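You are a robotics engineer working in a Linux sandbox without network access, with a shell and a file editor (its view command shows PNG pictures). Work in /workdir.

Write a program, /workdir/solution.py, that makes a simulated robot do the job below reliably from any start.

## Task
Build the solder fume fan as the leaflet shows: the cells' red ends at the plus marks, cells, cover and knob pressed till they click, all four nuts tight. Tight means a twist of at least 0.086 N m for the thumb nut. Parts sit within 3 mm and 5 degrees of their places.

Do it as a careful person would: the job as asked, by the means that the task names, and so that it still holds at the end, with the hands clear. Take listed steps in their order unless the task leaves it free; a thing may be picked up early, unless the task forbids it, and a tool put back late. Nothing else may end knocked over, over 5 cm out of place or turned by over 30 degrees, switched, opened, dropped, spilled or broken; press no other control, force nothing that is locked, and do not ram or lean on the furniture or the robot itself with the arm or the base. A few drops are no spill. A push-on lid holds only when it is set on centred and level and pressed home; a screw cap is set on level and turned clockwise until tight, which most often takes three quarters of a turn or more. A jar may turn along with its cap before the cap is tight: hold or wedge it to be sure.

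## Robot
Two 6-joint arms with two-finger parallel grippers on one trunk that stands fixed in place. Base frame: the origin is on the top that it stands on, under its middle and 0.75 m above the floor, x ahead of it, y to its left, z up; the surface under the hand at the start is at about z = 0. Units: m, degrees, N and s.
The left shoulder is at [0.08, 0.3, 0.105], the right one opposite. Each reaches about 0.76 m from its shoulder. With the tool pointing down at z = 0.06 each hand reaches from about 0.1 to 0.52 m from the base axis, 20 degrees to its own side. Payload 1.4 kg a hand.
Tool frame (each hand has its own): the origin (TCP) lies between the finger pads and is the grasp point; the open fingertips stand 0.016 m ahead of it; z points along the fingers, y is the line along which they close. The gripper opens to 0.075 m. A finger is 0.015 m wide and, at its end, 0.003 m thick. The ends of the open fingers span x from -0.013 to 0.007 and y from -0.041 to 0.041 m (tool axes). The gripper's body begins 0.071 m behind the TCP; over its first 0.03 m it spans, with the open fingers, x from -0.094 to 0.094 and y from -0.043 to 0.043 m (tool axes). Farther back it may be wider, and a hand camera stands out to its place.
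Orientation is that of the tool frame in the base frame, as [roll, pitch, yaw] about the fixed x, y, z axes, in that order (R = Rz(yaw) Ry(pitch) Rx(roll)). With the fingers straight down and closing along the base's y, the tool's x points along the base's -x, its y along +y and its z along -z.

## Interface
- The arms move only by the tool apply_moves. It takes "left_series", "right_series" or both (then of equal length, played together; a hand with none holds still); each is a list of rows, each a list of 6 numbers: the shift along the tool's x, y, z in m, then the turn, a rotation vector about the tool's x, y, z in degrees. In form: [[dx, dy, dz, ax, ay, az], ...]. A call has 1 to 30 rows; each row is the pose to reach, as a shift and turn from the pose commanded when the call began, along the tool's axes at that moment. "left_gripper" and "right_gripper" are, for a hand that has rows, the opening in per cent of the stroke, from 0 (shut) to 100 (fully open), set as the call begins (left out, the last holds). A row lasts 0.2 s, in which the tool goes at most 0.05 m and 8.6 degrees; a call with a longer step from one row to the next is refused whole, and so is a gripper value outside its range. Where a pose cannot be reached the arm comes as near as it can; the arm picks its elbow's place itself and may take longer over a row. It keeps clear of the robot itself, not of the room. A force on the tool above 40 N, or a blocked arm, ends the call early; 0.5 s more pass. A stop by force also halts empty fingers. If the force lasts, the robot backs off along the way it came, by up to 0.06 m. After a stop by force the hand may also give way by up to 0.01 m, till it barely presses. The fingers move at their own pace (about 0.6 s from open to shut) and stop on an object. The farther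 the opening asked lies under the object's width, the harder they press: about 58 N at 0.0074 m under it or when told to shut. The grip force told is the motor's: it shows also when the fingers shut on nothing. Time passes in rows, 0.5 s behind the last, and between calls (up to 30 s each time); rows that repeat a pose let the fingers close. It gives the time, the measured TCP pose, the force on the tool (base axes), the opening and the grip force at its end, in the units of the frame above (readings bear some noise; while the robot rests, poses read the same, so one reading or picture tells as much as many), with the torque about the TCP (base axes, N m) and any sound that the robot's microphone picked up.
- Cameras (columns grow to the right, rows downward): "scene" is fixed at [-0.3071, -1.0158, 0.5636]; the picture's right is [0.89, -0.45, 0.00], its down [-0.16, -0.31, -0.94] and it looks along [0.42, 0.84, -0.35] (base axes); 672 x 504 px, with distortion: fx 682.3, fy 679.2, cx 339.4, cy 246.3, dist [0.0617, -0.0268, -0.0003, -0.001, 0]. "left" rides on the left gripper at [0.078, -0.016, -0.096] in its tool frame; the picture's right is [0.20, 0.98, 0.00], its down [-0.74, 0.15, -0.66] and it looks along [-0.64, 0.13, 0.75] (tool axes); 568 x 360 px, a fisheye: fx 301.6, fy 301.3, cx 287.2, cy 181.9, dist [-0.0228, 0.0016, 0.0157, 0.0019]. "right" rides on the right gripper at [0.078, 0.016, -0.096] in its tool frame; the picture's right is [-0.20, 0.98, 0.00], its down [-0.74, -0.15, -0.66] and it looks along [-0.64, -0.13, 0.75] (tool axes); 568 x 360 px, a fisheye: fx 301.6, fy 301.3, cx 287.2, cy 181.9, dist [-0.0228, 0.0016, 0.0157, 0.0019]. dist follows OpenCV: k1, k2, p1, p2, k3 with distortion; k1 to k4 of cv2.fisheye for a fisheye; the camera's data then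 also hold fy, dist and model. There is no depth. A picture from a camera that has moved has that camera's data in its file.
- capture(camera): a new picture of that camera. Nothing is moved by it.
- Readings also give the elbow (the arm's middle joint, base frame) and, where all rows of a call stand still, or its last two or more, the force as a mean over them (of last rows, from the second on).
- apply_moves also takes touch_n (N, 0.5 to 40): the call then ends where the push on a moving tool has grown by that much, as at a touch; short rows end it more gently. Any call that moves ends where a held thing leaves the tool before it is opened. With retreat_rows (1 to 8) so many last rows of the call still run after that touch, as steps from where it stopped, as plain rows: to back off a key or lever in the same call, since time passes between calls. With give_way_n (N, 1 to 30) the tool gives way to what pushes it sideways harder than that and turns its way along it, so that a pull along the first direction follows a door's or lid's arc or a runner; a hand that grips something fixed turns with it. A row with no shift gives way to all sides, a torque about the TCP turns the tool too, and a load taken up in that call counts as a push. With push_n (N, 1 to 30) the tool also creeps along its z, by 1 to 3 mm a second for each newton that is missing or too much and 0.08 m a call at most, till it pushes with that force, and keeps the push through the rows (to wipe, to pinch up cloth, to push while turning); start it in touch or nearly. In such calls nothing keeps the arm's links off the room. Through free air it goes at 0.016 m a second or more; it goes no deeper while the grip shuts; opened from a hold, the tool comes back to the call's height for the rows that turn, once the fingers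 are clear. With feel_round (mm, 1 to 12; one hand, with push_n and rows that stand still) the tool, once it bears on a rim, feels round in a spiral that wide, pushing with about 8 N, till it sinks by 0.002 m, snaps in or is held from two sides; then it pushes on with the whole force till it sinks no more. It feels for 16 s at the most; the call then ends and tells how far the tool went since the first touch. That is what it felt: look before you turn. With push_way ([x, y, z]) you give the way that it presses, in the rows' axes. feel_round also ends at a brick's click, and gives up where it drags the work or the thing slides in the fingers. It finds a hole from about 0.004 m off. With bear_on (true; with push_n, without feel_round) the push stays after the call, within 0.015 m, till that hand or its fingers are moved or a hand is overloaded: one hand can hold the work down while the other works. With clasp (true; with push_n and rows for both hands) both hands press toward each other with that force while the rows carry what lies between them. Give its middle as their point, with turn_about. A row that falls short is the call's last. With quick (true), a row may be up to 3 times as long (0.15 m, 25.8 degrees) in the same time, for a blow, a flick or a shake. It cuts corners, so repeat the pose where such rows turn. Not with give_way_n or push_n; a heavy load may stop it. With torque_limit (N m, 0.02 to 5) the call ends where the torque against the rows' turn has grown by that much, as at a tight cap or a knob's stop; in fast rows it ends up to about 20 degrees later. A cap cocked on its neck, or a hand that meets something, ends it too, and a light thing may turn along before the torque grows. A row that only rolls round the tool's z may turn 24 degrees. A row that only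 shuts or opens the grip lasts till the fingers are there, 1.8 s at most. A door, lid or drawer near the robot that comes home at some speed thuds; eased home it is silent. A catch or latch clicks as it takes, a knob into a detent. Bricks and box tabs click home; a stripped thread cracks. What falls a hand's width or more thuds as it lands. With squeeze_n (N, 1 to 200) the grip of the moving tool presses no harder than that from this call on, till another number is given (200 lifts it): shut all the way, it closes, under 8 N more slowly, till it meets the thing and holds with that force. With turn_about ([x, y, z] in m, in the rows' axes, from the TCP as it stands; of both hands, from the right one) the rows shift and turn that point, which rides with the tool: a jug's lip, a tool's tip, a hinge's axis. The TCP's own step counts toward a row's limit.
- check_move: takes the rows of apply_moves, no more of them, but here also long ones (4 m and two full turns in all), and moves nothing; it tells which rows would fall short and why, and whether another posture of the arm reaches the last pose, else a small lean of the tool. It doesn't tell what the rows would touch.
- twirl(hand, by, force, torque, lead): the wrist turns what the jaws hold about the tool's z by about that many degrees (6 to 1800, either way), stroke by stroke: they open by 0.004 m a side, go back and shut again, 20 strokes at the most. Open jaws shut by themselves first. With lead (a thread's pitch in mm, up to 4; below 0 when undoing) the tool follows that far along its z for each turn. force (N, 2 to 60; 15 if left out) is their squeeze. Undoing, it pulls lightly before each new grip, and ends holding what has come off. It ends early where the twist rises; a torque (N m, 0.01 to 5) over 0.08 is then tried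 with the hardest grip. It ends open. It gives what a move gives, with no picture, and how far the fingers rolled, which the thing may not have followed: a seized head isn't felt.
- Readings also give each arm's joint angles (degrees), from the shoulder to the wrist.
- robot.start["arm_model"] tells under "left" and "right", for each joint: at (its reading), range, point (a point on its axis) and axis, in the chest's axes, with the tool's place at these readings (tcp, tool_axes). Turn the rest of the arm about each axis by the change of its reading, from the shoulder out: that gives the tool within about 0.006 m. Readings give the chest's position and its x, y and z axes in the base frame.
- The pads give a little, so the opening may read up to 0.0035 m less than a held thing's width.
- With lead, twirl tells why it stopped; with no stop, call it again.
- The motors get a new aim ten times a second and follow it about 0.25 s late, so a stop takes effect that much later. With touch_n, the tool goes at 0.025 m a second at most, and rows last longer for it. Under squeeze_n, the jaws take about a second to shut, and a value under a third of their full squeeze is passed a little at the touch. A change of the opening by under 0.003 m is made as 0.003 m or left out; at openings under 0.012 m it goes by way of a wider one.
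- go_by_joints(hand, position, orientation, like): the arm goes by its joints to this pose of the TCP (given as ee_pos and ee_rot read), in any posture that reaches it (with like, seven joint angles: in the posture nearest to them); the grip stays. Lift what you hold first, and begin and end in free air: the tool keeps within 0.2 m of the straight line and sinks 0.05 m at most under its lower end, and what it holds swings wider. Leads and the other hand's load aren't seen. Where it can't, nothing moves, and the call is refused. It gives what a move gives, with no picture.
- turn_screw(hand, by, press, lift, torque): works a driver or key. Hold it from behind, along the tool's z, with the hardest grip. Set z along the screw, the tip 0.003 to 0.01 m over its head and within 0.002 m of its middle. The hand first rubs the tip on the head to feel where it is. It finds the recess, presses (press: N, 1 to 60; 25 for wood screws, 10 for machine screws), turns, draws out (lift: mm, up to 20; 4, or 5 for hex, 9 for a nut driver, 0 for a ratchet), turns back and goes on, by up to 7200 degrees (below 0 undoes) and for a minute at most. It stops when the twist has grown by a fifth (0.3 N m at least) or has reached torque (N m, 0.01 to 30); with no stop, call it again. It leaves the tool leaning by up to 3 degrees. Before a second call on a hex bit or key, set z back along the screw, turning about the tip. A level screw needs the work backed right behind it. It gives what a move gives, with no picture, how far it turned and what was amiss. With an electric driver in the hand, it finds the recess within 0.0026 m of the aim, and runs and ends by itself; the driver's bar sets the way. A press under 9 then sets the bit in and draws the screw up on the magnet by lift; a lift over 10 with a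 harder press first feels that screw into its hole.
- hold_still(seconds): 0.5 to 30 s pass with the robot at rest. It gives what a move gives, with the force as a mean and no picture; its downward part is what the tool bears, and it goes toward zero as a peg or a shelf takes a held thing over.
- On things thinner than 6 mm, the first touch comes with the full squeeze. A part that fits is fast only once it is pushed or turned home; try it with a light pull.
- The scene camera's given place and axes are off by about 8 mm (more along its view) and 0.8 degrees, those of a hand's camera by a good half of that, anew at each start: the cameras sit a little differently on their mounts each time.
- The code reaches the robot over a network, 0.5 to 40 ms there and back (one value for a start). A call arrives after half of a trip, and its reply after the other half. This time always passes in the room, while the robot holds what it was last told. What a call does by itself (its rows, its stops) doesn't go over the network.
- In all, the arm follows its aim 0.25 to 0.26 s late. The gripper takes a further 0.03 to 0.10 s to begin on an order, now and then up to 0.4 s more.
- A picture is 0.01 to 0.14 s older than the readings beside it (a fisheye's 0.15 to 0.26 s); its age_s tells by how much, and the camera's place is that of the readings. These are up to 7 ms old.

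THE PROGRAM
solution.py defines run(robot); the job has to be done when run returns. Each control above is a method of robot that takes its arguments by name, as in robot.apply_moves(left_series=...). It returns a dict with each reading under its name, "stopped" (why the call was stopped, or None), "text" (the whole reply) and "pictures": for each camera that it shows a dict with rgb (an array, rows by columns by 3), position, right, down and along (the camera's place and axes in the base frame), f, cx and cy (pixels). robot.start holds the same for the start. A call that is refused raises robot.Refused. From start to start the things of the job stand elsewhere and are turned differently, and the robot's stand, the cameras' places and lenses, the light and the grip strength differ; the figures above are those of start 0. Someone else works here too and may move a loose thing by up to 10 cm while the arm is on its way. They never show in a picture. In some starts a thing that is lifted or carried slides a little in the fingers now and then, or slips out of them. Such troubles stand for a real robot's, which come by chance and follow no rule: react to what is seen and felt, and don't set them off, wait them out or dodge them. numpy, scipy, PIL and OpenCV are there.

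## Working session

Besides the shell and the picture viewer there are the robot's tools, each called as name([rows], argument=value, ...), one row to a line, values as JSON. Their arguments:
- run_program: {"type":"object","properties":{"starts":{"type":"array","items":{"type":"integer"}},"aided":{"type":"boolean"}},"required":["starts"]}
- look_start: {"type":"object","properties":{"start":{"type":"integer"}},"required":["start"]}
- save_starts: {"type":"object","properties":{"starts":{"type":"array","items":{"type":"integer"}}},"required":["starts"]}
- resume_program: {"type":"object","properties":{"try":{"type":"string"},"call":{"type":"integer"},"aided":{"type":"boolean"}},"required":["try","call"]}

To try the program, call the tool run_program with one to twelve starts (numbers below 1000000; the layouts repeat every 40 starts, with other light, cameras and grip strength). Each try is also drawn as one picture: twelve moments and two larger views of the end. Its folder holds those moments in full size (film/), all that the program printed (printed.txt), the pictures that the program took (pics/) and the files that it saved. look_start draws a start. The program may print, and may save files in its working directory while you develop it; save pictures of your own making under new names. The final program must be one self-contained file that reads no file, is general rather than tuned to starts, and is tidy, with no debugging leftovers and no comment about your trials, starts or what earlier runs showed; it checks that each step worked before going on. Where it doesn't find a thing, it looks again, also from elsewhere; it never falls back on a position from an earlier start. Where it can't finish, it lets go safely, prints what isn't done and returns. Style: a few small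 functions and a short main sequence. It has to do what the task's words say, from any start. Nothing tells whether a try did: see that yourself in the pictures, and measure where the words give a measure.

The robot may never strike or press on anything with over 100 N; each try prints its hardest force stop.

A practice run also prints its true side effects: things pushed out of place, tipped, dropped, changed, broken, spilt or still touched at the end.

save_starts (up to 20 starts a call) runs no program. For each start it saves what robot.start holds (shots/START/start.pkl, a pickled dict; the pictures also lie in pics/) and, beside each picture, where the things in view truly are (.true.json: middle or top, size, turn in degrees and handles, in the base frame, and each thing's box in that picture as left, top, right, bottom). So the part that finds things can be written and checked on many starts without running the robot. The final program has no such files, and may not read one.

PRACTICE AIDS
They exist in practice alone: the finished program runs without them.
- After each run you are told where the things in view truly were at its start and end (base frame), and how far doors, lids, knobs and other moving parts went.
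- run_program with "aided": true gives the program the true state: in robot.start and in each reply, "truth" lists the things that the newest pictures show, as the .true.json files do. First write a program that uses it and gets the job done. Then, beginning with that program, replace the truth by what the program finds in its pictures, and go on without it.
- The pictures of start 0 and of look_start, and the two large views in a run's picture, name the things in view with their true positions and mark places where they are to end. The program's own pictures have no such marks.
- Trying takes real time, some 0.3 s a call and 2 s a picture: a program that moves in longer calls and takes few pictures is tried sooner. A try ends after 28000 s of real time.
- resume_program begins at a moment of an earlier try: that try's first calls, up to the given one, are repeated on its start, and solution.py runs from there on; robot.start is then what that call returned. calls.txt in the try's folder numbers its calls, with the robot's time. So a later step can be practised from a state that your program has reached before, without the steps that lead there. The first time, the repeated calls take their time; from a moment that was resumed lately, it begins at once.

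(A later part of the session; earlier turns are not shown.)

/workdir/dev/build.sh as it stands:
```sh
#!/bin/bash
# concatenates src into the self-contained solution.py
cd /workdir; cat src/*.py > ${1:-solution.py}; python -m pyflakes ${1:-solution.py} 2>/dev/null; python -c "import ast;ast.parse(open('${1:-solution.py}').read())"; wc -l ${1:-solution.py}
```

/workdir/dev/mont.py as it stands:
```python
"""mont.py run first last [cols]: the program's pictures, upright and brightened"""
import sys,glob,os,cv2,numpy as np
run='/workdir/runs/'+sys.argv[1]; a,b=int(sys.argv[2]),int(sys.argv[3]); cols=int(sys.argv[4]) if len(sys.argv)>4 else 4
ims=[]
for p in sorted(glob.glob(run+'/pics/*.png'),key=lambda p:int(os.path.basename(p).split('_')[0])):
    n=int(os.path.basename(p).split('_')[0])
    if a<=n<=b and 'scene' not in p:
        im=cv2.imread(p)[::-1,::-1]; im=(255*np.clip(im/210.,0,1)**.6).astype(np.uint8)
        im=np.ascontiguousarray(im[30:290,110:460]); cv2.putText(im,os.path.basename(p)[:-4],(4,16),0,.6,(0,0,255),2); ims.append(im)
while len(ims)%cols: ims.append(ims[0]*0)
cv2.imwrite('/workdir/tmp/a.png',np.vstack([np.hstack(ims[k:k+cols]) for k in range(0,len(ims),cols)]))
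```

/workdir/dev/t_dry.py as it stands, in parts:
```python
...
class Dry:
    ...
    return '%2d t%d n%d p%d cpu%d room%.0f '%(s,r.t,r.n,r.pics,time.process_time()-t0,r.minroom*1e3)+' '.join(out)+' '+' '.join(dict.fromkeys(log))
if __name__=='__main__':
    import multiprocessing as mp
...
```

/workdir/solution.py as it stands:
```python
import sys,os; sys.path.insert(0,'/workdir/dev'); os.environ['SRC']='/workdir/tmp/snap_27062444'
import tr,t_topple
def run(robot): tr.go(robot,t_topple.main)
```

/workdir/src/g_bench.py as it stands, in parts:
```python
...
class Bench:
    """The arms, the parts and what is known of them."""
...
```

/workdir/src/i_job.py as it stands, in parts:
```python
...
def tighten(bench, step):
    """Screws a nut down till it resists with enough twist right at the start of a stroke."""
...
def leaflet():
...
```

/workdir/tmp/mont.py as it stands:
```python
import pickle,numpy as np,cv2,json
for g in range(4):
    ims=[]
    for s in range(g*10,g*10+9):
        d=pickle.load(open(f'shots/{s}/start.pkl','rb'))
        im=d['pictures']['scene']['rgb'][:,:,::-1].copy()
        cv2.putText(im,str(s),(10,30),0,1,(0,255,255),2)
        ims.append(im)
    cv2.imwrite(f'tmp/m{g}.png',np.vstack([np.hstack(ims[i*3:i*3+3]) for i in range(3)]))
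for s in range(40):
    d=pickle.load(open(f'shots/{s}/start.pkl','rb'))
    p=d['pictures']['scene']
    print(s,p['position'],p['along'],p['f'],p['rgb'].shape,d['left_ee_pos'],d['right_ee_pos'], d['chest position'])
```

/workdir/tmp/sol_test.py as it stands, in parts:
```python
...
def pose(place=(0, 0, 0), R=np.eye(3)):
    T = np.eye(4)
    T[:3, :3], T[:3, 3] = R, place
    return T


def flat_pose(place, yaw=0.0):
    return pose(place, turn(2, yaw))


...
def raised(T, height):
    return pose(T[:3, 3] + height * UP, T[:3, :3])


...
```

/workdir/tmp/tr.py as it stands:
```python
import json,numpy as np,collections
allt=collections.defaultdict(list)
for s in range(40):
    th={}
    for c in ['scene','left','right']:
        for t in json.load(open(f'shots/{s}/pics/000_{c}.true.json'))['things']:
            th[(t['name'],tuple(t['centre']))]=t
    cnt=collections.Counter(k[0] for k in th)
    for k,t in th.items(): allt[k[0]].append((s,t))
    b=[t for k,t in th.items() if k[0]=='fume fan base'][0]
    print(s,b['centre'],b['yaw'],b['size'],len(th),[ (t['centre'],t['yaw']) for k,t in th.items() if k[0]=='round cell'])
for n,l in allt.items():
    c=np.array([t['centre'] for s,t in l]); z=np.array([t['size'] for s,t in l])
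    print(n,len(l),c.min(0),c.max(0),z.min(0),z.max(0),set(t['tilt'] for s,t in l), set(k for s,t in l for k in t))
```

```bash
cd /workdir/dev; cat > t_wr.py <<'EOF'
from t_dry import *
import multiprocessing as mp
def go(a):
    x,y,yaw,k=a
    r=Dry();b=Bench(r);r.b=b;b.trunk.put(None,pose(),np.zeros(6));b.base.put(None,flat_pose((x,y,0),yaw),np.zeros(6));b.sight=lambda a,d:[]
    st=leaflet()[-4+k];st.part=[t for t in b.things if t.kind=='nut'][0];st.part.put(b.base,raised(st.seat,FREE_THREAD),np.zeros(6))
    r.kind='nut';r.step=st;r.strokes=[]
    try: tighten(b,st);e='ok'
    except Setback as s: e=str(s)
    return a,e,np.round(r.strokes[:4]),len(r.strokes)
if __name__=='__main__':
    with mp.Pool(2) as p:
        for o in p.imap(go,[(.134,-.012,85,k) for k in range(4)]+[(.25,0,-90,0),(.174,.063,-16,2)]): print(o,flush=True)
EOF
time OMP_NUM_THREADS=1 timeout 100 python t_wr.py; cd ..; bash dev/build.sh; cp solution.py tmp/solution_v042.py; rm -rf tmp/src_v042; cp -r src tmp/src_v042; awk 'length>130' solution.py | wc -l
```

```text
((0.134, -0.012, 85, 0), 'ok', array([205., 205., 205., 205.]), 12)
((0.134, -0.012, 85, 1), 'ok', array([110., 110., 110., 110.]), 21)
((0.134, -0.012, 85, 2), 'ok', array([205., 205., 205., 205.]), 12)
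((0.134, -0.012, 85, 3), 'ok', array([245., 245., 245., 245.]), 10)
((0.25, 0, -90, 0), 'ok', array([240., 240., 240., 240.]), 10)
((0.174, 0.063, -16, 2), 'ok', array([240., 240., 240., 240.]), 10)
1815 solution.py
0
real	0m14.303s
user	0m24.158s
sys	0m0.184s
```

run_program(starts=[504,487,488,491,493,494,498,509,511,516])

```text
start 504: the program ran to its end; ended at 1412 s after 727 calls; force stops 0; side effects: none; picture: runs/042_start504/film.png
truly, at the start (base frame, m): fume fan base middle [0.134, -0.019, 0.037], turned 80.0 degrees; rubber spacer middle [0.148, 0.121, 0.005], turned -86.0 degrees; rubber spacer middle [0.312, 0.004, 0.005], turned -80.0 degrees; rubber spacer middle [0.327, -0.069, 0.005], turned 72.0 degrees; rubber spacer middle [0.138, -0.199, 0.005], turned 50.0 degrees; square fan middle [0.466, 0.15, 0.013], turned 76.0 degrees; filter frame middle [0.393, 0.01, 0.006], turned 120.0 degrees; carbon filter middle [0.464, -0.125, 0.005], turned -13.0 degrees; fan guard middle [0.365, 0.123, 0.016], turned -90.0 degrees; round cell middle [0.239, 0.162, 0.009], turned 81.0 degrees; round cell middle [0.384, 0.221, 0.014], turned 90.0 degrees; thumb nut middle [0.136, 0.229, 0.006], turned -65.0 degrees; thumb nut middle [0.22, 0.098, 0.006], turned 142.0 degrees; thumb nut middle [0.235, 0.228, 0.006], turned -129.0 degrees; thumb nut middle [0.303, 0.065, 0.006], turned -36.0 degrees; cell cover middle [0.383, -0.137, 0.012], turned -91.0 degrees
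truly, at the end (base frame, m): fume fan base middle [0.131, -0.018, 0.037], turned 81.0 degrees; rubber spacer middle [0.15, -0.004, 0.02], turned -32.0 degrees; rubber spacer middle [0.1, 0.004, 0.02], turned 106.0 degrees; square fan middle [0.129, 0.024, 0.037], turned 81.0 degrees; filter frame middle [0.129, 0.024, 0.056], turned 171.0 degrees; carbon filter middle [0.13, 0.023, 0.057], turned -9.0 degrees; fan guard middle [0.129, 0.024, 0.064], turned 171.0 degrees; thumb nut middle [0.158, 0.045, 0.073], turned 146.0 degrees; thumb nut middle [0.101, 0.004, 0.073], turned 98.0 degrees; thumb nut middle [0.15, -0.004, 0.073], turned 167.0 degrees; thumb nut middle [0.108, 0.053, 0.073], turned -118.0 degrees; cell cover middle [0.117, -0.057, 0.028], turned -99.0 degrees; speed knob middle [0.165, -0.02, 0.026], turned 138.0 degrees; arcade stick case middle [0.277, 0.415, 0.042], turned -90.0 degrees; green t-shirt middle [0.326, -0.295, 0.024], its own corners (two of the hem, then the upper outer ends) [[0.319, -0.265, 0.001], [0.307, -0.287, 0.001], [0.35, -0.344, 0.001], [0.246, -0.278, 0.007]], the middle of its top edge [0.387, -0.294, 0.01], 23% lying open; blue arcade button middle [0.409, 0.353, 0.016], turned -90.0 degrees
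The fume fan is built.

start 487: the program ran to its end; ended at 662 s after 369 calls; force stops 0; side effects: none; picture: runs/042_start487/film.png
truly, at the start (base frame, m): fume fan base middle [0.216, -0.004, 0.037], turned -138.0 degrees; rubber spacer middle [0.101, -0.141, 0.005], turned -22.0 degrees; rubber spacer middle [0.249, -0.232, 0.005], turned -104.0 degrees; rubber spacer middle [0.425, 0.022, 0.005], turned -165.0 degrees; rubber spacer middle [0.139, -0.201, 0.005], turned 80.0 degrees; square fan middle [0.465, 0.128, 0.013], turned -80.0 degrees; filter frame middle [0.404, -0.047, 0.006], turned -102.0 degrees; carbon filter middle [0.191, -0.186, 0.005], turned -58.0 degrees; fan guard middle [0.365, 0.073, 0.016], turned -90.0 degrees; round cell middle [0.346, 0.171, 0.014], turned -90.0 degrees; round cell middle [0.384, 0.171, 0.014], turned 90.0 degrees; thumb nut middle [0.061, 0.101, 0.006], turned 161.0 degrees; thumb nut middle [0.22, 0.154, 0.006], turned -93.0 degrees; thumb nut middle [0.249, 0.195, 0.006], turned -68.0 degrees; thumb nut middle [0.3, 0.121, 0.006], turned -59.0 degrees; cell cover middle [0.414, -0.168, 0.012], turned -56.0 degrees
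truly, at the end (base frame, m): fume fan base middle [0.214, -0.004, 0.037], turned -137.0 degrees; rubber spacer middle [0.224, -0.04, 0.021], turned -160.0 degrees; rubber spacer middle [0.188, -0.074, 0.021], turned -116.0 degrees; rubber spacer middle [0.19, -0.003, 0.021], turned 40.0 degrees; rubber spacer middle [0.139, -0.201, 0.005], turned 80.0 degrees; square fan middle [0.465, 0.128, 0.013], turned -80.0 degrees; filter frame middle [0.404, -0.047, 0.006], turned -102.0 degrees; carbon filter middle [0.191, -0.186, 0.005], turned -58.0 degrees; fan guard middle [0.365, 0.073, 0.016], turned -90.0 degrees; thumb nut middle [0.061, 0.101, 0.006], turned 161.0 degrees; thumb nut middle [0.22, 0.154, 0.006], turned -93.0 degrees; thumb nut middle [0.249, 0.195, 0.006], turned -68.0 degrees; thumb nut middle [0.3, 0.121, 0.006], turned -59.0 degrees; cell cover middle [0.249, 0.017, 0.028], turned 43.0 degrees; speed knob middle [0.188, 0.018, 0.026], turned -155.0 degrees; arcade stick case middle [0.277, 0.365, 0.042], turned -90.0 degrees
Setback: the spacer is not on its seat.
Setback: the spacer is not where it should be.
Setback: the spacer is not where it should be.
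Setback: the fingers did not get hold of the spacer.
Setback: the fingers did not get hold of the spacer.
Setback: the spacer is not where it should be.
Setback: the spacer is not where it should be.
Setback: the fingers did not get down round the spacer.
Setback: the fingers did not get hold of the spacer.
Setback: the spacer does not show between the fingers.
Setback: the spacer is not where it should be.
Setback: the fingers did not get hold of the spacer.
Giving up: the spacer could not be fitted.
Not done: spacer, spacer, fan, frame, filter, guard, nut, nut, nut, nut.

start 488: the program ran to its end; ended at 1273 s after 647 calls; force stops 0; side effects: none; picture: runs/042_start488/film.png
truly, at the start (base frame, m): fume fan base middle [0.166, -0.128, 0.037], turned 2.0 degrees; rubber spacer middle [0.278, -0.077, 0.005], turned -17.0 degrees; rubber spacer middle [0.421, -0.065, 0.005], turned 118.0 degrees; rubber spacer middle [0.086, 0.026, 0.005], turned -177.0 degrees; square fan middle [0.454, 0.019, 0.013], turned -89.0 degrees; filter frame middle [0.284, -0.014, 0.006], turned -106.0 degrees; carbon filter middle [0.466, -0.135, 0.005], turned -36.0 degrees; fan guard middle [0.373, 0.004, 0.016], turned -89.0 degrees; round cell middle [0.352, 0.101, 0.014], turned -89.0 degrees; round cell middle [0.39, 0.102, 0.014], turned 91.0 degrees; thumb nut middle [0.17, 0.181, 0.006], turned 4.0 degrees; thumb nut middle [0.201, 0.078, 0.006], turned 44.0 degrees; thumb nut middle [0.246, 0.135, 0.006], turned -66.0 degrees; thumb nut middle [0.176, -0.017, 0.006], turned -140.0 degrees; cell cover middle [0.323, -0.195, 0.012], turned -79.0 degrees; speed knob middle [0.218, 0.027, 0.008], turned 35.0 degrees
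truly, at the end (base frame, m): fume fan base middle [0.167, -0.13, 0.037], turned 2.0 degrees; rubber spacer middle [0.233, -0.095, 0.02], turned 19.0 degrees; rubber spacer middle [0.235, -0.145, 0.02], turned -140.0 degrees; rubber spacer middle [0.183, -0.096, 0.02], turned 115.0 degrees; rubber spacer middle [0.184, -0.146, 0.02], turned -24.0 degrees; square fan middle [0.209, -0.12, 0.037], turned -88.0 degrees; filter frame middle [0.209, -0.121, 0.056], turned -179.0 degrees; carbon filter middle [0.209, -0.121, 0.057], turned -89.0 degrees; fan guard middle [0.209, -0.121, 0.064], turned -89.0 degrees; thumb nut middle [0.235, -0.145, 0.073], turned -36.0 degrees; thumb nut middle [0.183, -0.096, 0.073], turned 33.0 degrees; thumb nut middle [0.185, -0.146, 0.073], turned -124.0 degrees; thumb nut middle [0.233, -0.095, 0.073], turned 171.0 degrees; cell cover middle [0.127, -0.123, 0.028], turned -178.0 degrees; speed knob middle [0.172, -0.164, 0.026], turned -101.0 degrees; arcade stick case middle [0.277, 0.315, 0.042], turned -90.0 degrees
Setback: the spacer is not where it should be.
The fume fan is built.

start 491: the program ran to its end; ended at 1660 s after 875 calls; force stops 0; side effects: none; picture: runs/042_start491/film.png
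truly, at the start (base frame, m): fume fan base middle [0.229, -0.011, 0.037], turned 87.0 degrees; rubber spacer middle [0.18, -0.136, 0.005], turned -139.0 degrees; rubber spacer middle [0.104, -0.054, 0.005], turned 85.0 degrees; rubber spacer middle [0.13, -0.206, 0.005], turned 71.0 degrees; rubber spacer middle [0.23, -0.137, 0.005], turned -160.0 degrees; square fan middle [0.458, 0.01, 0.013], turned -61.0 degrees; filter frame middle [0.463, -0.123, 0.006], turned 115.0 degrees; carbon filter middle [0.104, 0.165, 0.005], turned 2.0 degrees; fan guard middle [0.365, 0.073, 0.016], turned -90.0 degrees; round cell middle [0.307, 0.154, 0.009], turned 90.0 degrees; round cell middle [0.403, 0.182, 0.013], turned 7.0 degrees; thumb nut middle [0.231, 0.166, 0.006], turned 93.0 degrees; thumb nut middle [0.115, 0.019, 0.006], turned -73.0 degrees; thumb nut middle [0.234, 0.097, 0.006], turned -95.0 degrees; thumb nut middle [0.27, 0.142, 0.006], turned -80.0 degrees; cell cover middle [0.376, -0.115, 0.012], turned -85.0 degrees
truly, at the end (base frame, m): fume fan base middle [0.23, -0.01, 0.037], turned 87.0 degrees; rubber spacer middle [0.249, 0.006, 0.02], turned -25.0 degrees; rubber spacer middle [0.202, 0.059, 0.02], turned 82.0 degrees; rubber spacer middle [0.199, 0.009, 0.02], turned -75.0 degrees; square fan middle [0.225, 0.032, 0.037], turned -3.0 degrees; filter frame middle [0.225, 0.033, 0.056], turned 87.0 degrees; carbon filter middle [0.226, 0.032, 0.057], turned -3.0 degrees; fan guard middle [0.225, 0.033, 0.064], turned 177.0 degrees; thumb nut middle [0.198, 0.009, 0.073], turned 0.0 degrees; thumb nut middle [0.201, 0.059, 0.073], turned -88.0 degrees; thumb nut middle [0.251, 0.056, 0.073], turned 80.0 degrees; thumb nut middle [0.248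, 0.006, 0.073], turned 174.0 degrees; cell cover middle [0.22, -0.049, 0.028], turned -93.0 degrees; speed knob middle [0.264, -0.008, 0.026], turned -105.0 degrees; arcade stick case middle [0.277, 0.365, 0.042], turned -90.0 degrees; green t-shirt middle [0.326, -0.345, 0.024], its own corners (two of the hem, then the upper outer ends) [[0.319, -0.315, 0.001], [0.307, -0.337, 0.001], [0.35, -0.394, 0.001], [0.246, -0.328, 0.007]], the middle of its top edge [0.387, -0.344, 0.01], 23% lying open
Setback: the fingers did not get down round the cell.
Setback: the cell is not where it should be.
Setback: the fingers did not get down round the cell.
Setback: the fingers did not get down round the cell.
Setback: the cell is not where it should be.
Setback: the cell is not where it should be.
Setback: the fingers did not get down round the cell.
Setback: the fingers did not get down round the cell.
Setback: the cell needs another grip.
Setback: the guard is not where it should be.
The fume fan is built.

start 493: the program ran to its end; ended at 1374 s after 688 calls; force stops 0; side effects: none; picture: runs/042_start493/film.png
truly, at the start (base frame, m): fume fan base middle [0.23, -0.031, 0.037], turned -83.0 degrees; rubber spacer middle [0.184, -0.177, 0.005], turned -23.0 degrees; rubber spacer middle [0.13, 0.08, 0.005], turned 163.0 degrees; rubber spacer middle [0.104, -0.158, 0.005], turned 140.0 degrees; rubber spacer middle [0.373, -0.076, 0.005], turned 151.0 degrees; square fan middle [0.47, 0.06, 0.013], turned -81.0 degrees; filter frame middle [0.46, -0.028, 0.006], turned -7.0 degrees; carbon filter middle [0.184, 0.129, 0.005], turned 59.0 degrees; fan guard middle [0.369, 0.064, 0.016], turned -85.0 degrees; round cell middle [0.341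, 0.16, 0.014], turned -85.0 degrees; round cell middle [0.379, 0.163, 0.014], turned 95.0 degrees; thumb nut middle [0.154, 0.197, 0.006], turned -14.0 degrees; thumb nut middle [0.117, -0.026, 0.006], turned 127.0 degrees; thumb nut middle [0.281, 0.192, 0.006], turned -86.0 degrees; thumb nut middle [0.285, 0.115, 0.006], turned -39.0 degrees; cell cover middle [0.373, -0.17, 0.012], turned -88.0 degrees
truly, at the end (base frame, m): fume fan base middle [0.233, -0.029, 0.037], turned -81.0 degrees; rubber spacer middle [0.218, -0.049, 0.02], turned -69.0 degrees; rubber spacer middle [0.226, -0.098, 0.02], turned 76.0 degrees; rubber spacer middle [0.275, -0.09, 0.02], turned 137.0 degrees; square fan middle [0.247, -0.069, 0.037], turned -81.0 degrees; filter frame middle [0.247, -0.069, 0.056], turned 9.0 degrees; carbon filter middle [0.248, -0.069, 0.057], turned 9.0 degrees; fan guard middle [0.247, -0.069, 0.064], turned -171.0 degrees; thumb nut middle [0.226, -0.098, 0.073], turned 171.0 degrees; thumb nut middle [0.275, -0.091, 0.073], turned 56.0 degrees; thumb nut middle [0.218, -0.049, 0.073], turned -162.0 degrees; thumb nut middle [0.268, -0.041, 0.073], turned -96.0 degrees; cell cover middle [0.235, 0.012, 0.028], turned -81.0 degrees; speed knob middle [0.2, -0.038, 0.026], turned -95.0 degrees; arcade stick case middle [0.277, 0.365, 0.042], turned -90.0 degrees; green t-shirt middle [0.326, -0.345, 0.024], its own corners (two of the hem, then the upper outer ends) [[0.319, -0.315, 0.001], [0.307, -0.337, 0.001], [0.35, -0.394, 0.001], [0.246, -0.328, 0.007]], the middle of its top edge [0.387, -0.344, 0.01], 23% lying open
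Setback: the right hand was stopped (stopped in row 6 (right hand): the held thing left the tool; the commanded pose is now the measured one).
Setback: the spacer is not where it should be.
The fume fan is built.

start 494: the program ran to its end; ended at 1358 s after 690 calls; force stops 0; side effects: none; picture: runs/042_start494/film.png
truly, at the start (base frame, m): fume fan base middle [0.224, 0.019, 0.037], turned -88.0 degrees; rubber spacer middle [0.258, 0.133, 0.005], turned -139.0 degrees; rubber spacer middle [0.399, -0.019, 0.005], turned 125.0 degrees; rubber spacer middle [0.392, 0.039, 0.005], turned -56.0 degrees; rubber spacer middle [0.5, -0.042, 0.005], turned 87.0 degrees; square fan middle [0.47, 0.142, 0.013], turned -83.0 degrees; filter frame middle [0.463, -0.17, 0.006], turned 96.0 degrees; carbon filter middle [0.072, -0.074, 0.005], turned -62.0 degrees; fan guard middle [0.369, 0.115, 0.016], turned -95.0 degrees; round cell middle [0.315, 0.234, 0.009], turned -94.0 degrees; round cell middle [0.397, 0.211, 0.014], turned 85.0 degrees; thumb nut middle [0.174, 0.217, 0.006], turned -91.0 degrees; thumb nut middle [0.139, 0.066, 0.006], turned 56.0 degrees; thumb nut middle [0.268, 0.252, 0.006], turned -87.0 degrees; thumb nut middle [0.19, 0.172, 0.006], turned -166.0 degrees; cell cover middle [0.381, -0.105, 0.012], turned -92.0 degrees
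truly, at the end (base frame, m): fume fan base middle [0.226, 0.018, 0.037], turned -88.0 degrees; rubber spacer middle [0.262, -0.048, 0.02], turned 92.0 degrees; rubber spacer middle [0.212, -0.05, 0.02], turned 67.0 degrees; square fan middle [0.236, -0.024, 0.037], turned -88.0 degrees; filter frame middle [0.236, -0.024, 0.056], turned -178.0 degrees; carbon filter middle [0.235, -0.023, 0.057], turned 2.0 degrees; fan guard middle [0.236, -0.024, 0.064], turned -178.0 degrees; thumb nut middle [0.212, -0.05, 0.073], turned 94.0 degrees; thumb nut middle [0.262, -0.048, 0.073], turned -22.0 degrees; thumb nut middle [0.21, 0.0, 0.073], turned 156.0 degrees; thumb nut middle [0.26, 0.002, 0.073], turned 164.0 degrees; cell cover middle [0.232, 0.058, 0.028], turned -88.0 degrees; speed knob middle [0.192, 0.012, 0.026], turned 117.0 degrees; arcade stick case middle [0.277, 0.415, 0.042], turned -90.0 degrees; green t-shirt middle [0.326, -0.295, 0.024], its own corners (two of the hem, then the upper outer ends) [[0.319, -0.265, 0.001], [0.307, -0.287, 0.001], [0.35, -0.344, 0.001], [0.246, -0.278, 0.007]], the middle of its top edge [0.387, -0.294, 0.01], 23% lying open; blue arcade button middle [0.409, 0.353, 0.016], turned -90.0 degrees
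Setback: the spacer needs another grip.
The fume fan is built.

start 498: the program ran to its end; ended at 1544 s after 815 calls; force stops 0; side effects: none; picture: runs/042_start498/film.png
truly, at the start (base frame, m): fume fan base middle [0.167, 0.036, 0.037], turned 177.0 degrees; rubber spacer middle [0.215, -0.059, 0.005], turned -67.0 degrees; rubber spacer middle [0.265, -0.116, 0.005], turned 111.0 degrees; rubber spacer middle [0.124, -0.171, 0.005], turned 8.0 degrees; rubber spacer middle [0.06, -0.096, 0.005], turned 163.0 degrees; square fan middle [0.462, 0.121, 0.013], turned 114.0 degrees; filter frame middle [0.462, -0.043, 0.006], turned -88.0 degrees; carbon filter middle [0.365, -0.078, 0.005], turned -151.0 degrees; fan guard middle [0.359, 0.041, 0.016], turned -92.0 degrees; round cell middle [0.343, 0.14, 0.014], turned -92.0 degrees; round cell middle [0.381, 0.139, 0.014], turned 88.0 degrees; thumb nut middle [0.139, 0.22, 0.006], turned -76.0 degrees; thumb nut middle [0.161, 0.149, 0.006], turned -111.0 degrees; thumb nut middle [0.332, 0.213, 0.006], turned 167.0 degrees; thumb nut middle [0.291, 0.026, 0.006], turned 121.0 degrees; cell cover middle [0.382, -0.164, 0.012], turned -92.0 degrees
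truly, at the end (base frame, m): fume fan base middle [0.162, 0.031, 0.037], turned 179.0 degrees; rubber spacer middle [0.095, -0.002, 0.02], turned -56.0 degrees; rubber spacer middle [0.096, 0.048, 0.02], turned 78.0 degrees; square fan middle [0.121, 0.023, 0.037], turned 89.0 degrees; filter frame middle [0.12, 0.023, 0.056], turned -91.0 degrees; carbon filter middle [0.121, 0.022, 0.057], turned -91.0 degrees; fan guard middle [0.12, 0.023, 0.064], turned 179.0 degrees; thumb nut middle [0.096, 0.049, 0.073], turned -89.0 degrees; thumb nut middle [0.145, -0.002, 0.073], turned -91.0 degrees; thumb nut middle [0.146, 0.048, 0.073], turned 115.0 degrees; thumb nut middle [0.095, -0.001, 0.073], turned 54.0 degrees; cell cover middle [0.202, 0.023, 0.028], turned 179.0 degrees; speed knob middle [0.159, 0.065, 0.026], turned 115.0 degrees; arcade stick case middle [0.277, 0.365, 0.042], turned -90.0 degrees; green t-shirt middle [0.326, -0.345, 0.024], its own corners (two of the hem, then the upper outer ends) [[0.319, -0.315, 0.001], [0.307, -0.337, 0.001], [0.35, -0.394, 0.001], [0.246, -0.328, 0.007]], the middle of its top edge [0.387, -0.344, 0.01], 23% lying open; yellow arcade button middle [0.409, 0.361, 0.016], turned 95.0 degrees
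Setback: the cover is not where it should be.
Setback: the right hand was stopped (stopped in row 5 (right hand): the held thing left the tool; the commanded pose is now the measured one).
Setback: the spacer is not where it should be.
The fume fan is built.

start 509: the program ran to its end; ended at 1410 s after 720 calls; force stops 0; side effects: none; picture: runs/042_start509/film.png
truly, at the start (base frame, m): fume fan base middle [0.156, -0.018, 0.037], turned 2.0 degrees; rubber spacer middle [0.422, -0.193, 0.005], turned 62.0 degrees; rubber spacer middle [0.159, -0.233, 0.005], turned -95.0 degrees; rubber spacer middle [0.145, 0.065, 0.005], turned -98.0 degrees; rubber spacer middle [0.386, 0.034, 0.005], turned 117.0 degrees; square fan middle [0.405, 0.102, 0.013], turned -127.0 degrees; filter frame middle [0.337, -0.049, 0.006], turned 47.0 degrees; carbon filter middle [0.126, -0.127, 0.005], turned 81.0 degrees; fan guard middle [0.302, 0.055, 0.016], turned -91.0 degrees; round cell middle [0.285, 0.154, 0.014], turned -91.0 degrees; round cell middle [0.323, 0.153, 0.014], turned 89.0 degrees; thumb nut middle [0.012, 0.097, 0.006], turned 143.0 degrees; thumb nut middle [0.268, -0.026, 0.006], turned -166.0 degrees; thumb nut middle [0.169, 0.113, 0.006], turned -94.0 degrees; thumb nut middle [0.214, 0.106, 0.006], turned -158.0 degrees; cell cover middle [0.323, -0.158, 0.012], turned -91.0 degrees
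truly, at the end (base frame, m): fume fan base middle [0.156, -0.02, 0.037], turned 1.0 degrees; rubber spacer middle [0.173, -0.037, 0.02], turned -53.0 degrees; rubber spacer middle [0.223, -0.036, 0.02], turned 38.0 degrees; square fan middle [0.198, -0.011, 0.037], turned 1.0 degrees; filter frame middle [0.198, -0.011, 0.056], turned 1.0 degrees; carbon filter middle [0.198, -0.011, 0.057], turned 91.0 degrees; fan guard middle [0.198, -0.011, 0.064], turned -179.0 degrees; thumb nut middle [0.174, -0.036, 0.073], turned 45.0 degrees; thumb nut middle [0.223, 0.014, 0.073], turned 100.0 degrees; thumb nut middle [0.173, 0.014, 0.073], turned -131.0 degrees; thumb nut middle [0.224, -0.036, 0.073], turned 110.0 degrees; cell cover middle [0.116, -0.012, 0.028], turned -179.0 degrees; speed knob middle [0.161, -0.054, 0.026], turned -11.0 degrees; green t-shirt middle [0.276, -0.345, 0.024], its own corners (two of the hem, then the upper outer ends) [[0.269, -0.315, 0.001], [0.257, -0.337, 0.001], [0.3, -0.394, 0.001], [0.196, -0.328, 0.007]], the middle of its top edge [0.337, -0.344, 0.01], 23% lying open; arcade stick case middle [0.227, 0.365, 0.042], turned -90.0 degrees; yellow arcade button middle [0.359, 0.361, 0.016], turned 95.0 degrees
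Setback: the cell is not where it should be.
Setback: the spacer does not show between the fingers.
Setback: the fingers did not get down round the spacer.
Setback: the spacer is not where it should be.
Setback: the fan is not where it should be.
The fume fan is built.

start 511: the program ran to its end; ended at 1343 s after 640 calls; force stops 0; side effects: none; picture: runs/042_start511/film.png
truly, at the start (base frame, m): fume fan base middle [0.253, -0.022, 0.037], turned -91.0 degrees; rubber spacer middle [0.058, -0.121, 0.005], turned -120.0 degrees; rubber spacer middle [0.394, -0.118, 0.005], turned -96.0 degrees; rubber spacer middle [0.145, -0.013, 0.005], turned -14.0 degrees; rubber spacer middle [0.117, -0.23, 0.005], turned 131.0 degrees; square fan middle [0.456, 0.116, 0.013], turned 91.0 degrees; filter frame middle [0.478, -0.084, 0.006], turned -106.0 degrees; carbon filter middle [0.357, -0.044, 0.005], turned 170.0 degrees; fan guard middle [0.365, 0.073, 0.016], turned -90.0 degrees; round cell middle [0.346, 0.171, 0.014], turned -90.0 degrees; round cell middle [0.384, 0.171, 0.014], turned 90.0 degrees; thumb nut middle [0.126, 0.234, 0.006], turned -134.0 degrees; thumb nut middle [0.124, 0.056, 0.006], turned 61.0 degrees; thumb nut middle [0.274, 0.127, 0.006], turned -91.0 degrees; thumb nut middle [0.096, 0.003, 0.006], turned -174.0 degrees; cell cover middle [0.416, -0.19, 0.012], turned 23.0 degrees
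truly, at the end (base frame, m): fume fan base middle [0.252, -0.021, 0.037], turned -93.0 degrees; rubber spacer middle [0.282, -0.089, 0.02], turned -102.0 degrees; square fan middle [0.258, -0.063, 0.037], turned 87.0 degrees; filter frame middle [0.258, -0.063, 0.056], turned -93.0 degrees; carbon filter middle [0.257, -0.063, 0.057], turned -93.0 degrees; fan guard middle [0.258, -0.063, 0.064], turned 177.0 degrees; thumb nut middle [0.232, -0.087, 0.073], turned 47.0 degrees; thumb nut middle [0.284, -0.039, 0.073], turned -10.0 degrees; thumb nut middle [0.234, -0.037, 0.073], turned -151.0 degrees; thumb nut middle [0.281, -0.089, 0.073], turned 132.0 degrees; cell cover middle [0.262, 0.019, 0.028], turned 87.0 degrees; speed knob middle [0.218, -0.023, 0.026], turned 96.0 degrees; arcade stick case middle [0.277, 0.365, 0.042], turned -90.0 degrees; green t-shirt middle [0.326, -0.345, 0.024], its own corners (two of the hem, then the upper outer ends) [[0.319, -0.315, 0.001], [0.307, -0.337, 0.001], [0.35, -0.394, 0.001], [0.246, -0.328, 0.007]], the middle of its top edge [0.387, -0.344, 0.01], 23% lying open; yellow arcade button middle [0.409, 0.361, 0.016], turned 95.0 degrees; blue arcade button middle [0.409, 0.303, 0.016], turned -90.0 degrees
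Setback: the knob is not where it should be.
The fume fan is built.

start 516: the program ran to its end; ended at 1297 s after 660 calls; force stops 0; side effects: none; picture: runs/042_start516/film.png
truly, at the start (base frame, m): fume fan base middle [0.243, -0.017, 0.037], turned -84.0 degrees; rubber spacer middle [0.089, -0.118, 0.005], turned -143.0 degrees; rubber spacer middle [0.204, -0.16, 0.005], turned -167.0 degrees; rubber spacer middle [0.24, -0.144, 0.005], turned 138.0 degrees; rubber spacer middle [0.144, 0.165, 0.005], turned 84.0 degrees; square fan middle [0.459, 0.108, 0.013], turned -90.0 degrees; filter frame middle [0.474, 0.03, 0.006], turned -92.0 degrees; carbon filter middle [0.143, -0.131, 0.005], turned 149.0 degrees; fan guard middle [0.355, 0.022, 0.016], turned -101.0 degrees; round cell middle [0.355, 0.122, 0.014], turned -101.0 degrees; round cell middle [0.392, 0.115, 0.014], turned 79.0 degrees; thumb nut middle [0.097, 0.158, 0.006], turned 132.0 degrees; thumb nut middle [0.147, 0.005, 0.006], turned -167.0 degrees; thumb nut middle [0.258, 0.195, 0.006], turned 140.0 degrees; thumb nut middle [0.205, 0.174, 0.006], turned -89.0 degrees; cell cover middle [0.406, -0.188, 0.012], turned -88.0 degrees
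truly, at the end (base frame, m): fume fan base middle [0.243, -0.018, 0.037], turned -84.0 degrees; rubber spacer middle [0.284, -0.081, 0.02], turned 171.0 degrees; rubber spacer middle [0.229, -0.036, 0.02], turned 161.0 degrees; rubber spacer middle [0.278, -0.031, 0.02], turned 121.0 degrees; rubber spacer middle [0.233, -0.087, 0.02], turned 92.0 degrees; square fan middle [0.256, -0.059, 0.037], turned -84.0 degrees; filter frame middle [0.256, -0.059, 0.056], turned -174.0 degrees; carbon filter middle [0.255, -0.059, 0.057], turned 96.0 degrees; fan guard middle [0.256, -0.059, 0.064], turned -174.0 degrees; thumb nut middle [0.228, -0.037, 0.073], turned 117.0 degrees; thumb nut middle [0.283, -0.081, 0.073], turned 134.0 degrees; thumb nut middle [0.234, -0.087, 0.073], turned 57.0 degrees; thumb nut middle [0.278, -0.032, 0.073], turned -171.0 degrees; cell cover middle [0.247, 0.022, 0.028], turned -84.0 degrees; speed knob middle [0.21, -0.026, 0.026], turned -147.0 degrees; arcade stick case middle [0.277, 0.365, 0.042], turned -90.0 degrees
The fume fan is built.
```

```bash
cd /workdir; ls runs/042_start487/pics/*.png | sed 's/.*\///;s/.png//;s/_left/L/;s/_right/R/' | sort -n | awk '$1+0>150' | tr '\n' ' '; python dev/mont.py 042_start487 215 300 6; python -c "
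import cv2;im=cv2.imread('tmp/a.png');cv2.imwrite('tmp/a.png',cv2.resize(im,None,fx=.8,fy=.8,interpolation=cv2.INTER_AREA))"; grep -h "finish" runs/038_*/notes.txt | grep spacer | sed 's/.*spacer/spacer/' | cut -c1-60 | sort -k2 | head -12
```

```text
151R 153R 163R 167R 169R 171R 173R 177R 180R 188R 193L 195L 197L 201L 205L 207L 216L 221L 223L 225L 227L 231L 234L 236L 238L 246L 250L 252L 254L 256L 260R 264R 266R 268R 271R 274R 277R 279R 283R 285R 287R 303L 305L 308L 312R 315R 319L 322L 324L 326L 328L 330L 333L 335L 337L 339L 342L 344L 346L 348L 350L 352L 354L 361R 363R 365R 372R 377L 379L 381L 383L 388R 391R 393R 395R 397R 399R spacer 0.73/36 on[ 66.9 -16.9  16.4] y45 t0.7  
spacer 0.73/37 on[ 17.  -17.1  15.9] y90 t0.5  
spacer 0.74/37 on[16.7 33.2 15.6] y0 t0.5  
spacer 0.75/37 on[ 16.8 -17.   15.7] y0 t1.1  
spacer 0.76/35 on[ 16.9 -17.   15.9] y15 t0.8  
spacer 0.76/37 on[16.8 32.8 16. ] y15 t0.3  
spacer 0.76/38 on[16.9 33.1 16.1] y90 t0.3  
spacer 0.77/31 on[16.8 32.8 16. ] y120 t0.3  
spacer 0.79/36 on[16.8 33.2 15.9] y45 t0.7  
spacer 0.80/36 on[ 17.2 -17.3  16.1] y135 t0.9  
spacer 0.81/34 on[ 67.  -16.6  15.9] y-120 t0.2  
spacer 0.82/36 on[ 17.2 -17.3  16.8] y-30 t0.7  
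```

View /workdir/tmp/a.png

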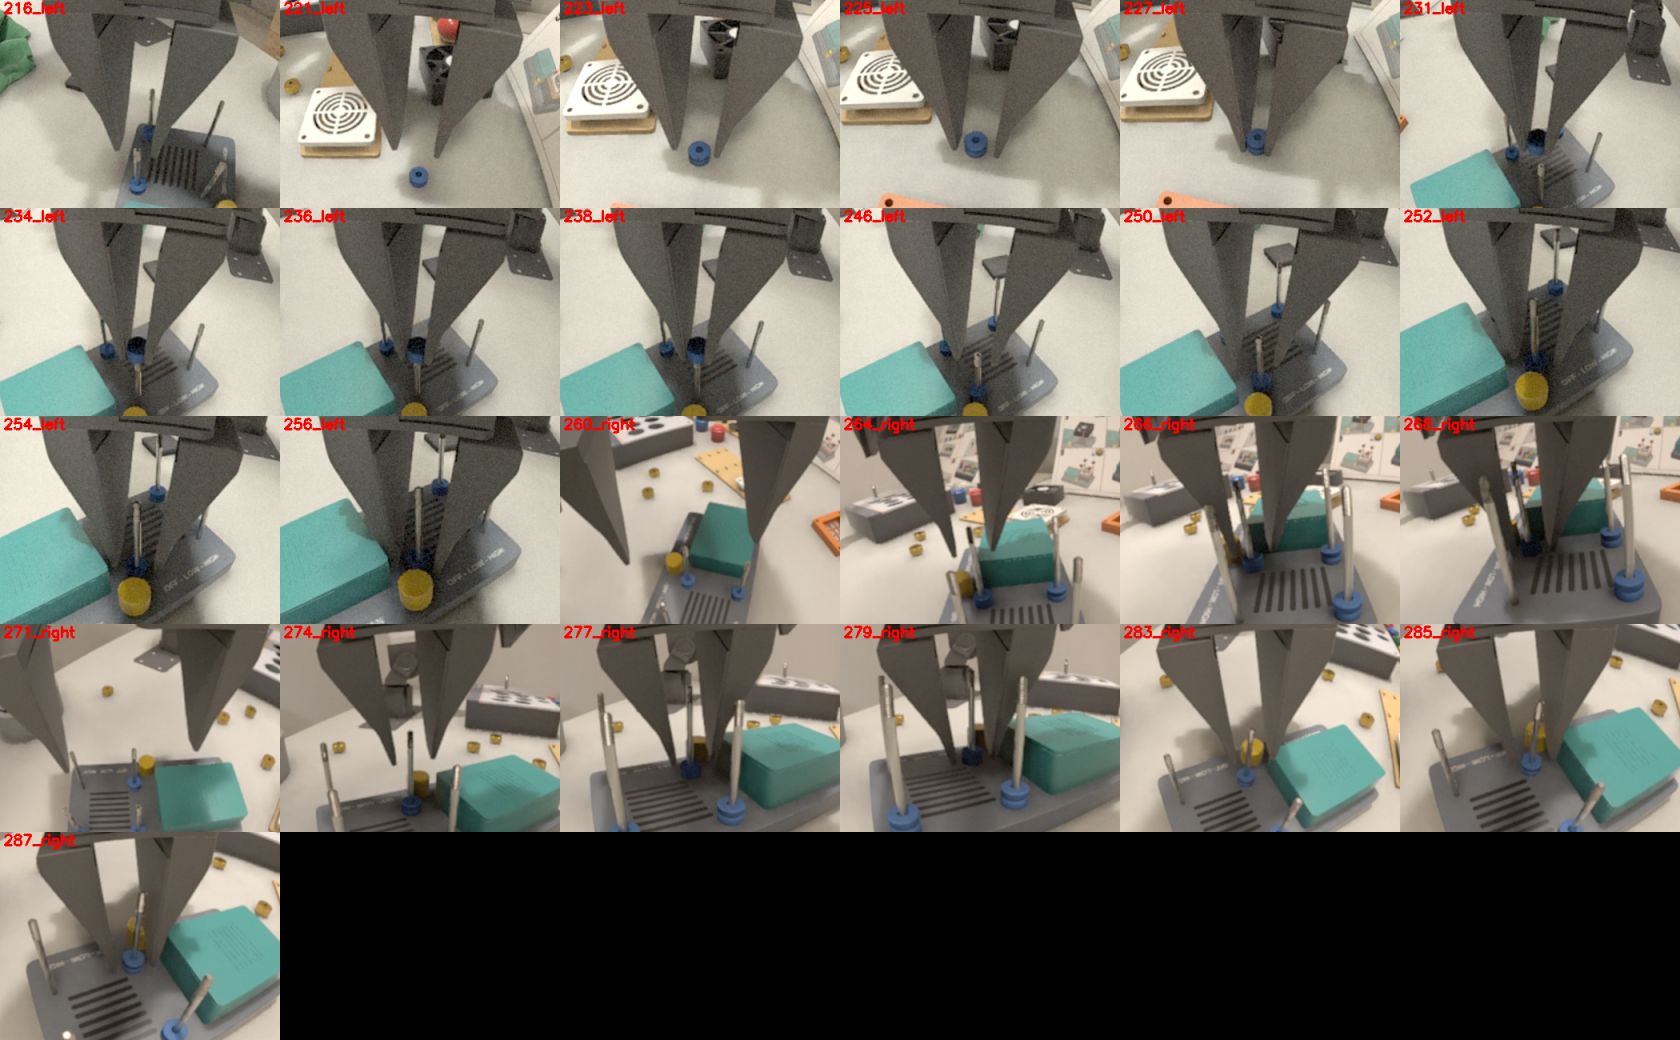

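```bash
cd /workdir && cmp solution.py tmp/solution_v042.py && echo same && python3 -m py_compile solution.py && wc -l solution.py && grep -nE "open\(|pickle|imwrite|np\.load|truth|\.save\(" solution.py; grep -nE "^(import|from) " solution.py; tail -45 solution.py
```

```text
same
1815 solution.py
8:import contextlib
9:import copy
10:import functools
11:import itertools
13:import cv2
14:import numpy as np
15:from scipy.linalg import block_diag
16:from scipy.spatial import ConvexHull
17:from scipy.spatial.transform import Rotation

def carry_out(bench, step, steps):
    """Does a step, trying again after setbacks."""
    step.done, patience = False, 12
    parts = [thing for thing in bench.things if thing.kind == step.kind and not any(s.done and s.part is thing for s in steps)]
    while patience > 0:
        try:
            try_step(bench, step, parts)
            step.done = True
            return
        except Setback as setback:
            print(f'Setback: {setback}.')
            patience -= setback.cost
    empty_hands(bench, step)
    raise Setback(f'the {step.kind} could not be fitted')


def park_arms(bench):
    for arm in bench.arms:
        with contextlib.suppress(Setback):
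            bench.park(arm)


def look_round(bench):
    """Surveys the table, and again from other angles if the base does not show."""
    for swivel in (0, 15, -15):
        try:
            return bench.take_stock(bench.survey(swivel))
        except Setback as setback:
            print(f'Setback: {setback}.')
            park_arms(bench)
    raise Setback('the table could not be surveyed')


def run(robot):
    bench, steps = Bench(robot), leaflet()
    try:
        look_round(bench)
        for step in steps + steps[-4:]:  # the nuts are tried a second time once all are on
            carry_out(bench, step, steps)
    except Setback as setback:
        print(f'Giving up: {setback}.')
    park_arms(bench)
    undone = [step.kind for step in steps if not step.done]
    print('Not done: ' + ', '.join(undone) + '.' if undone else 'The fume fan is built.')
```

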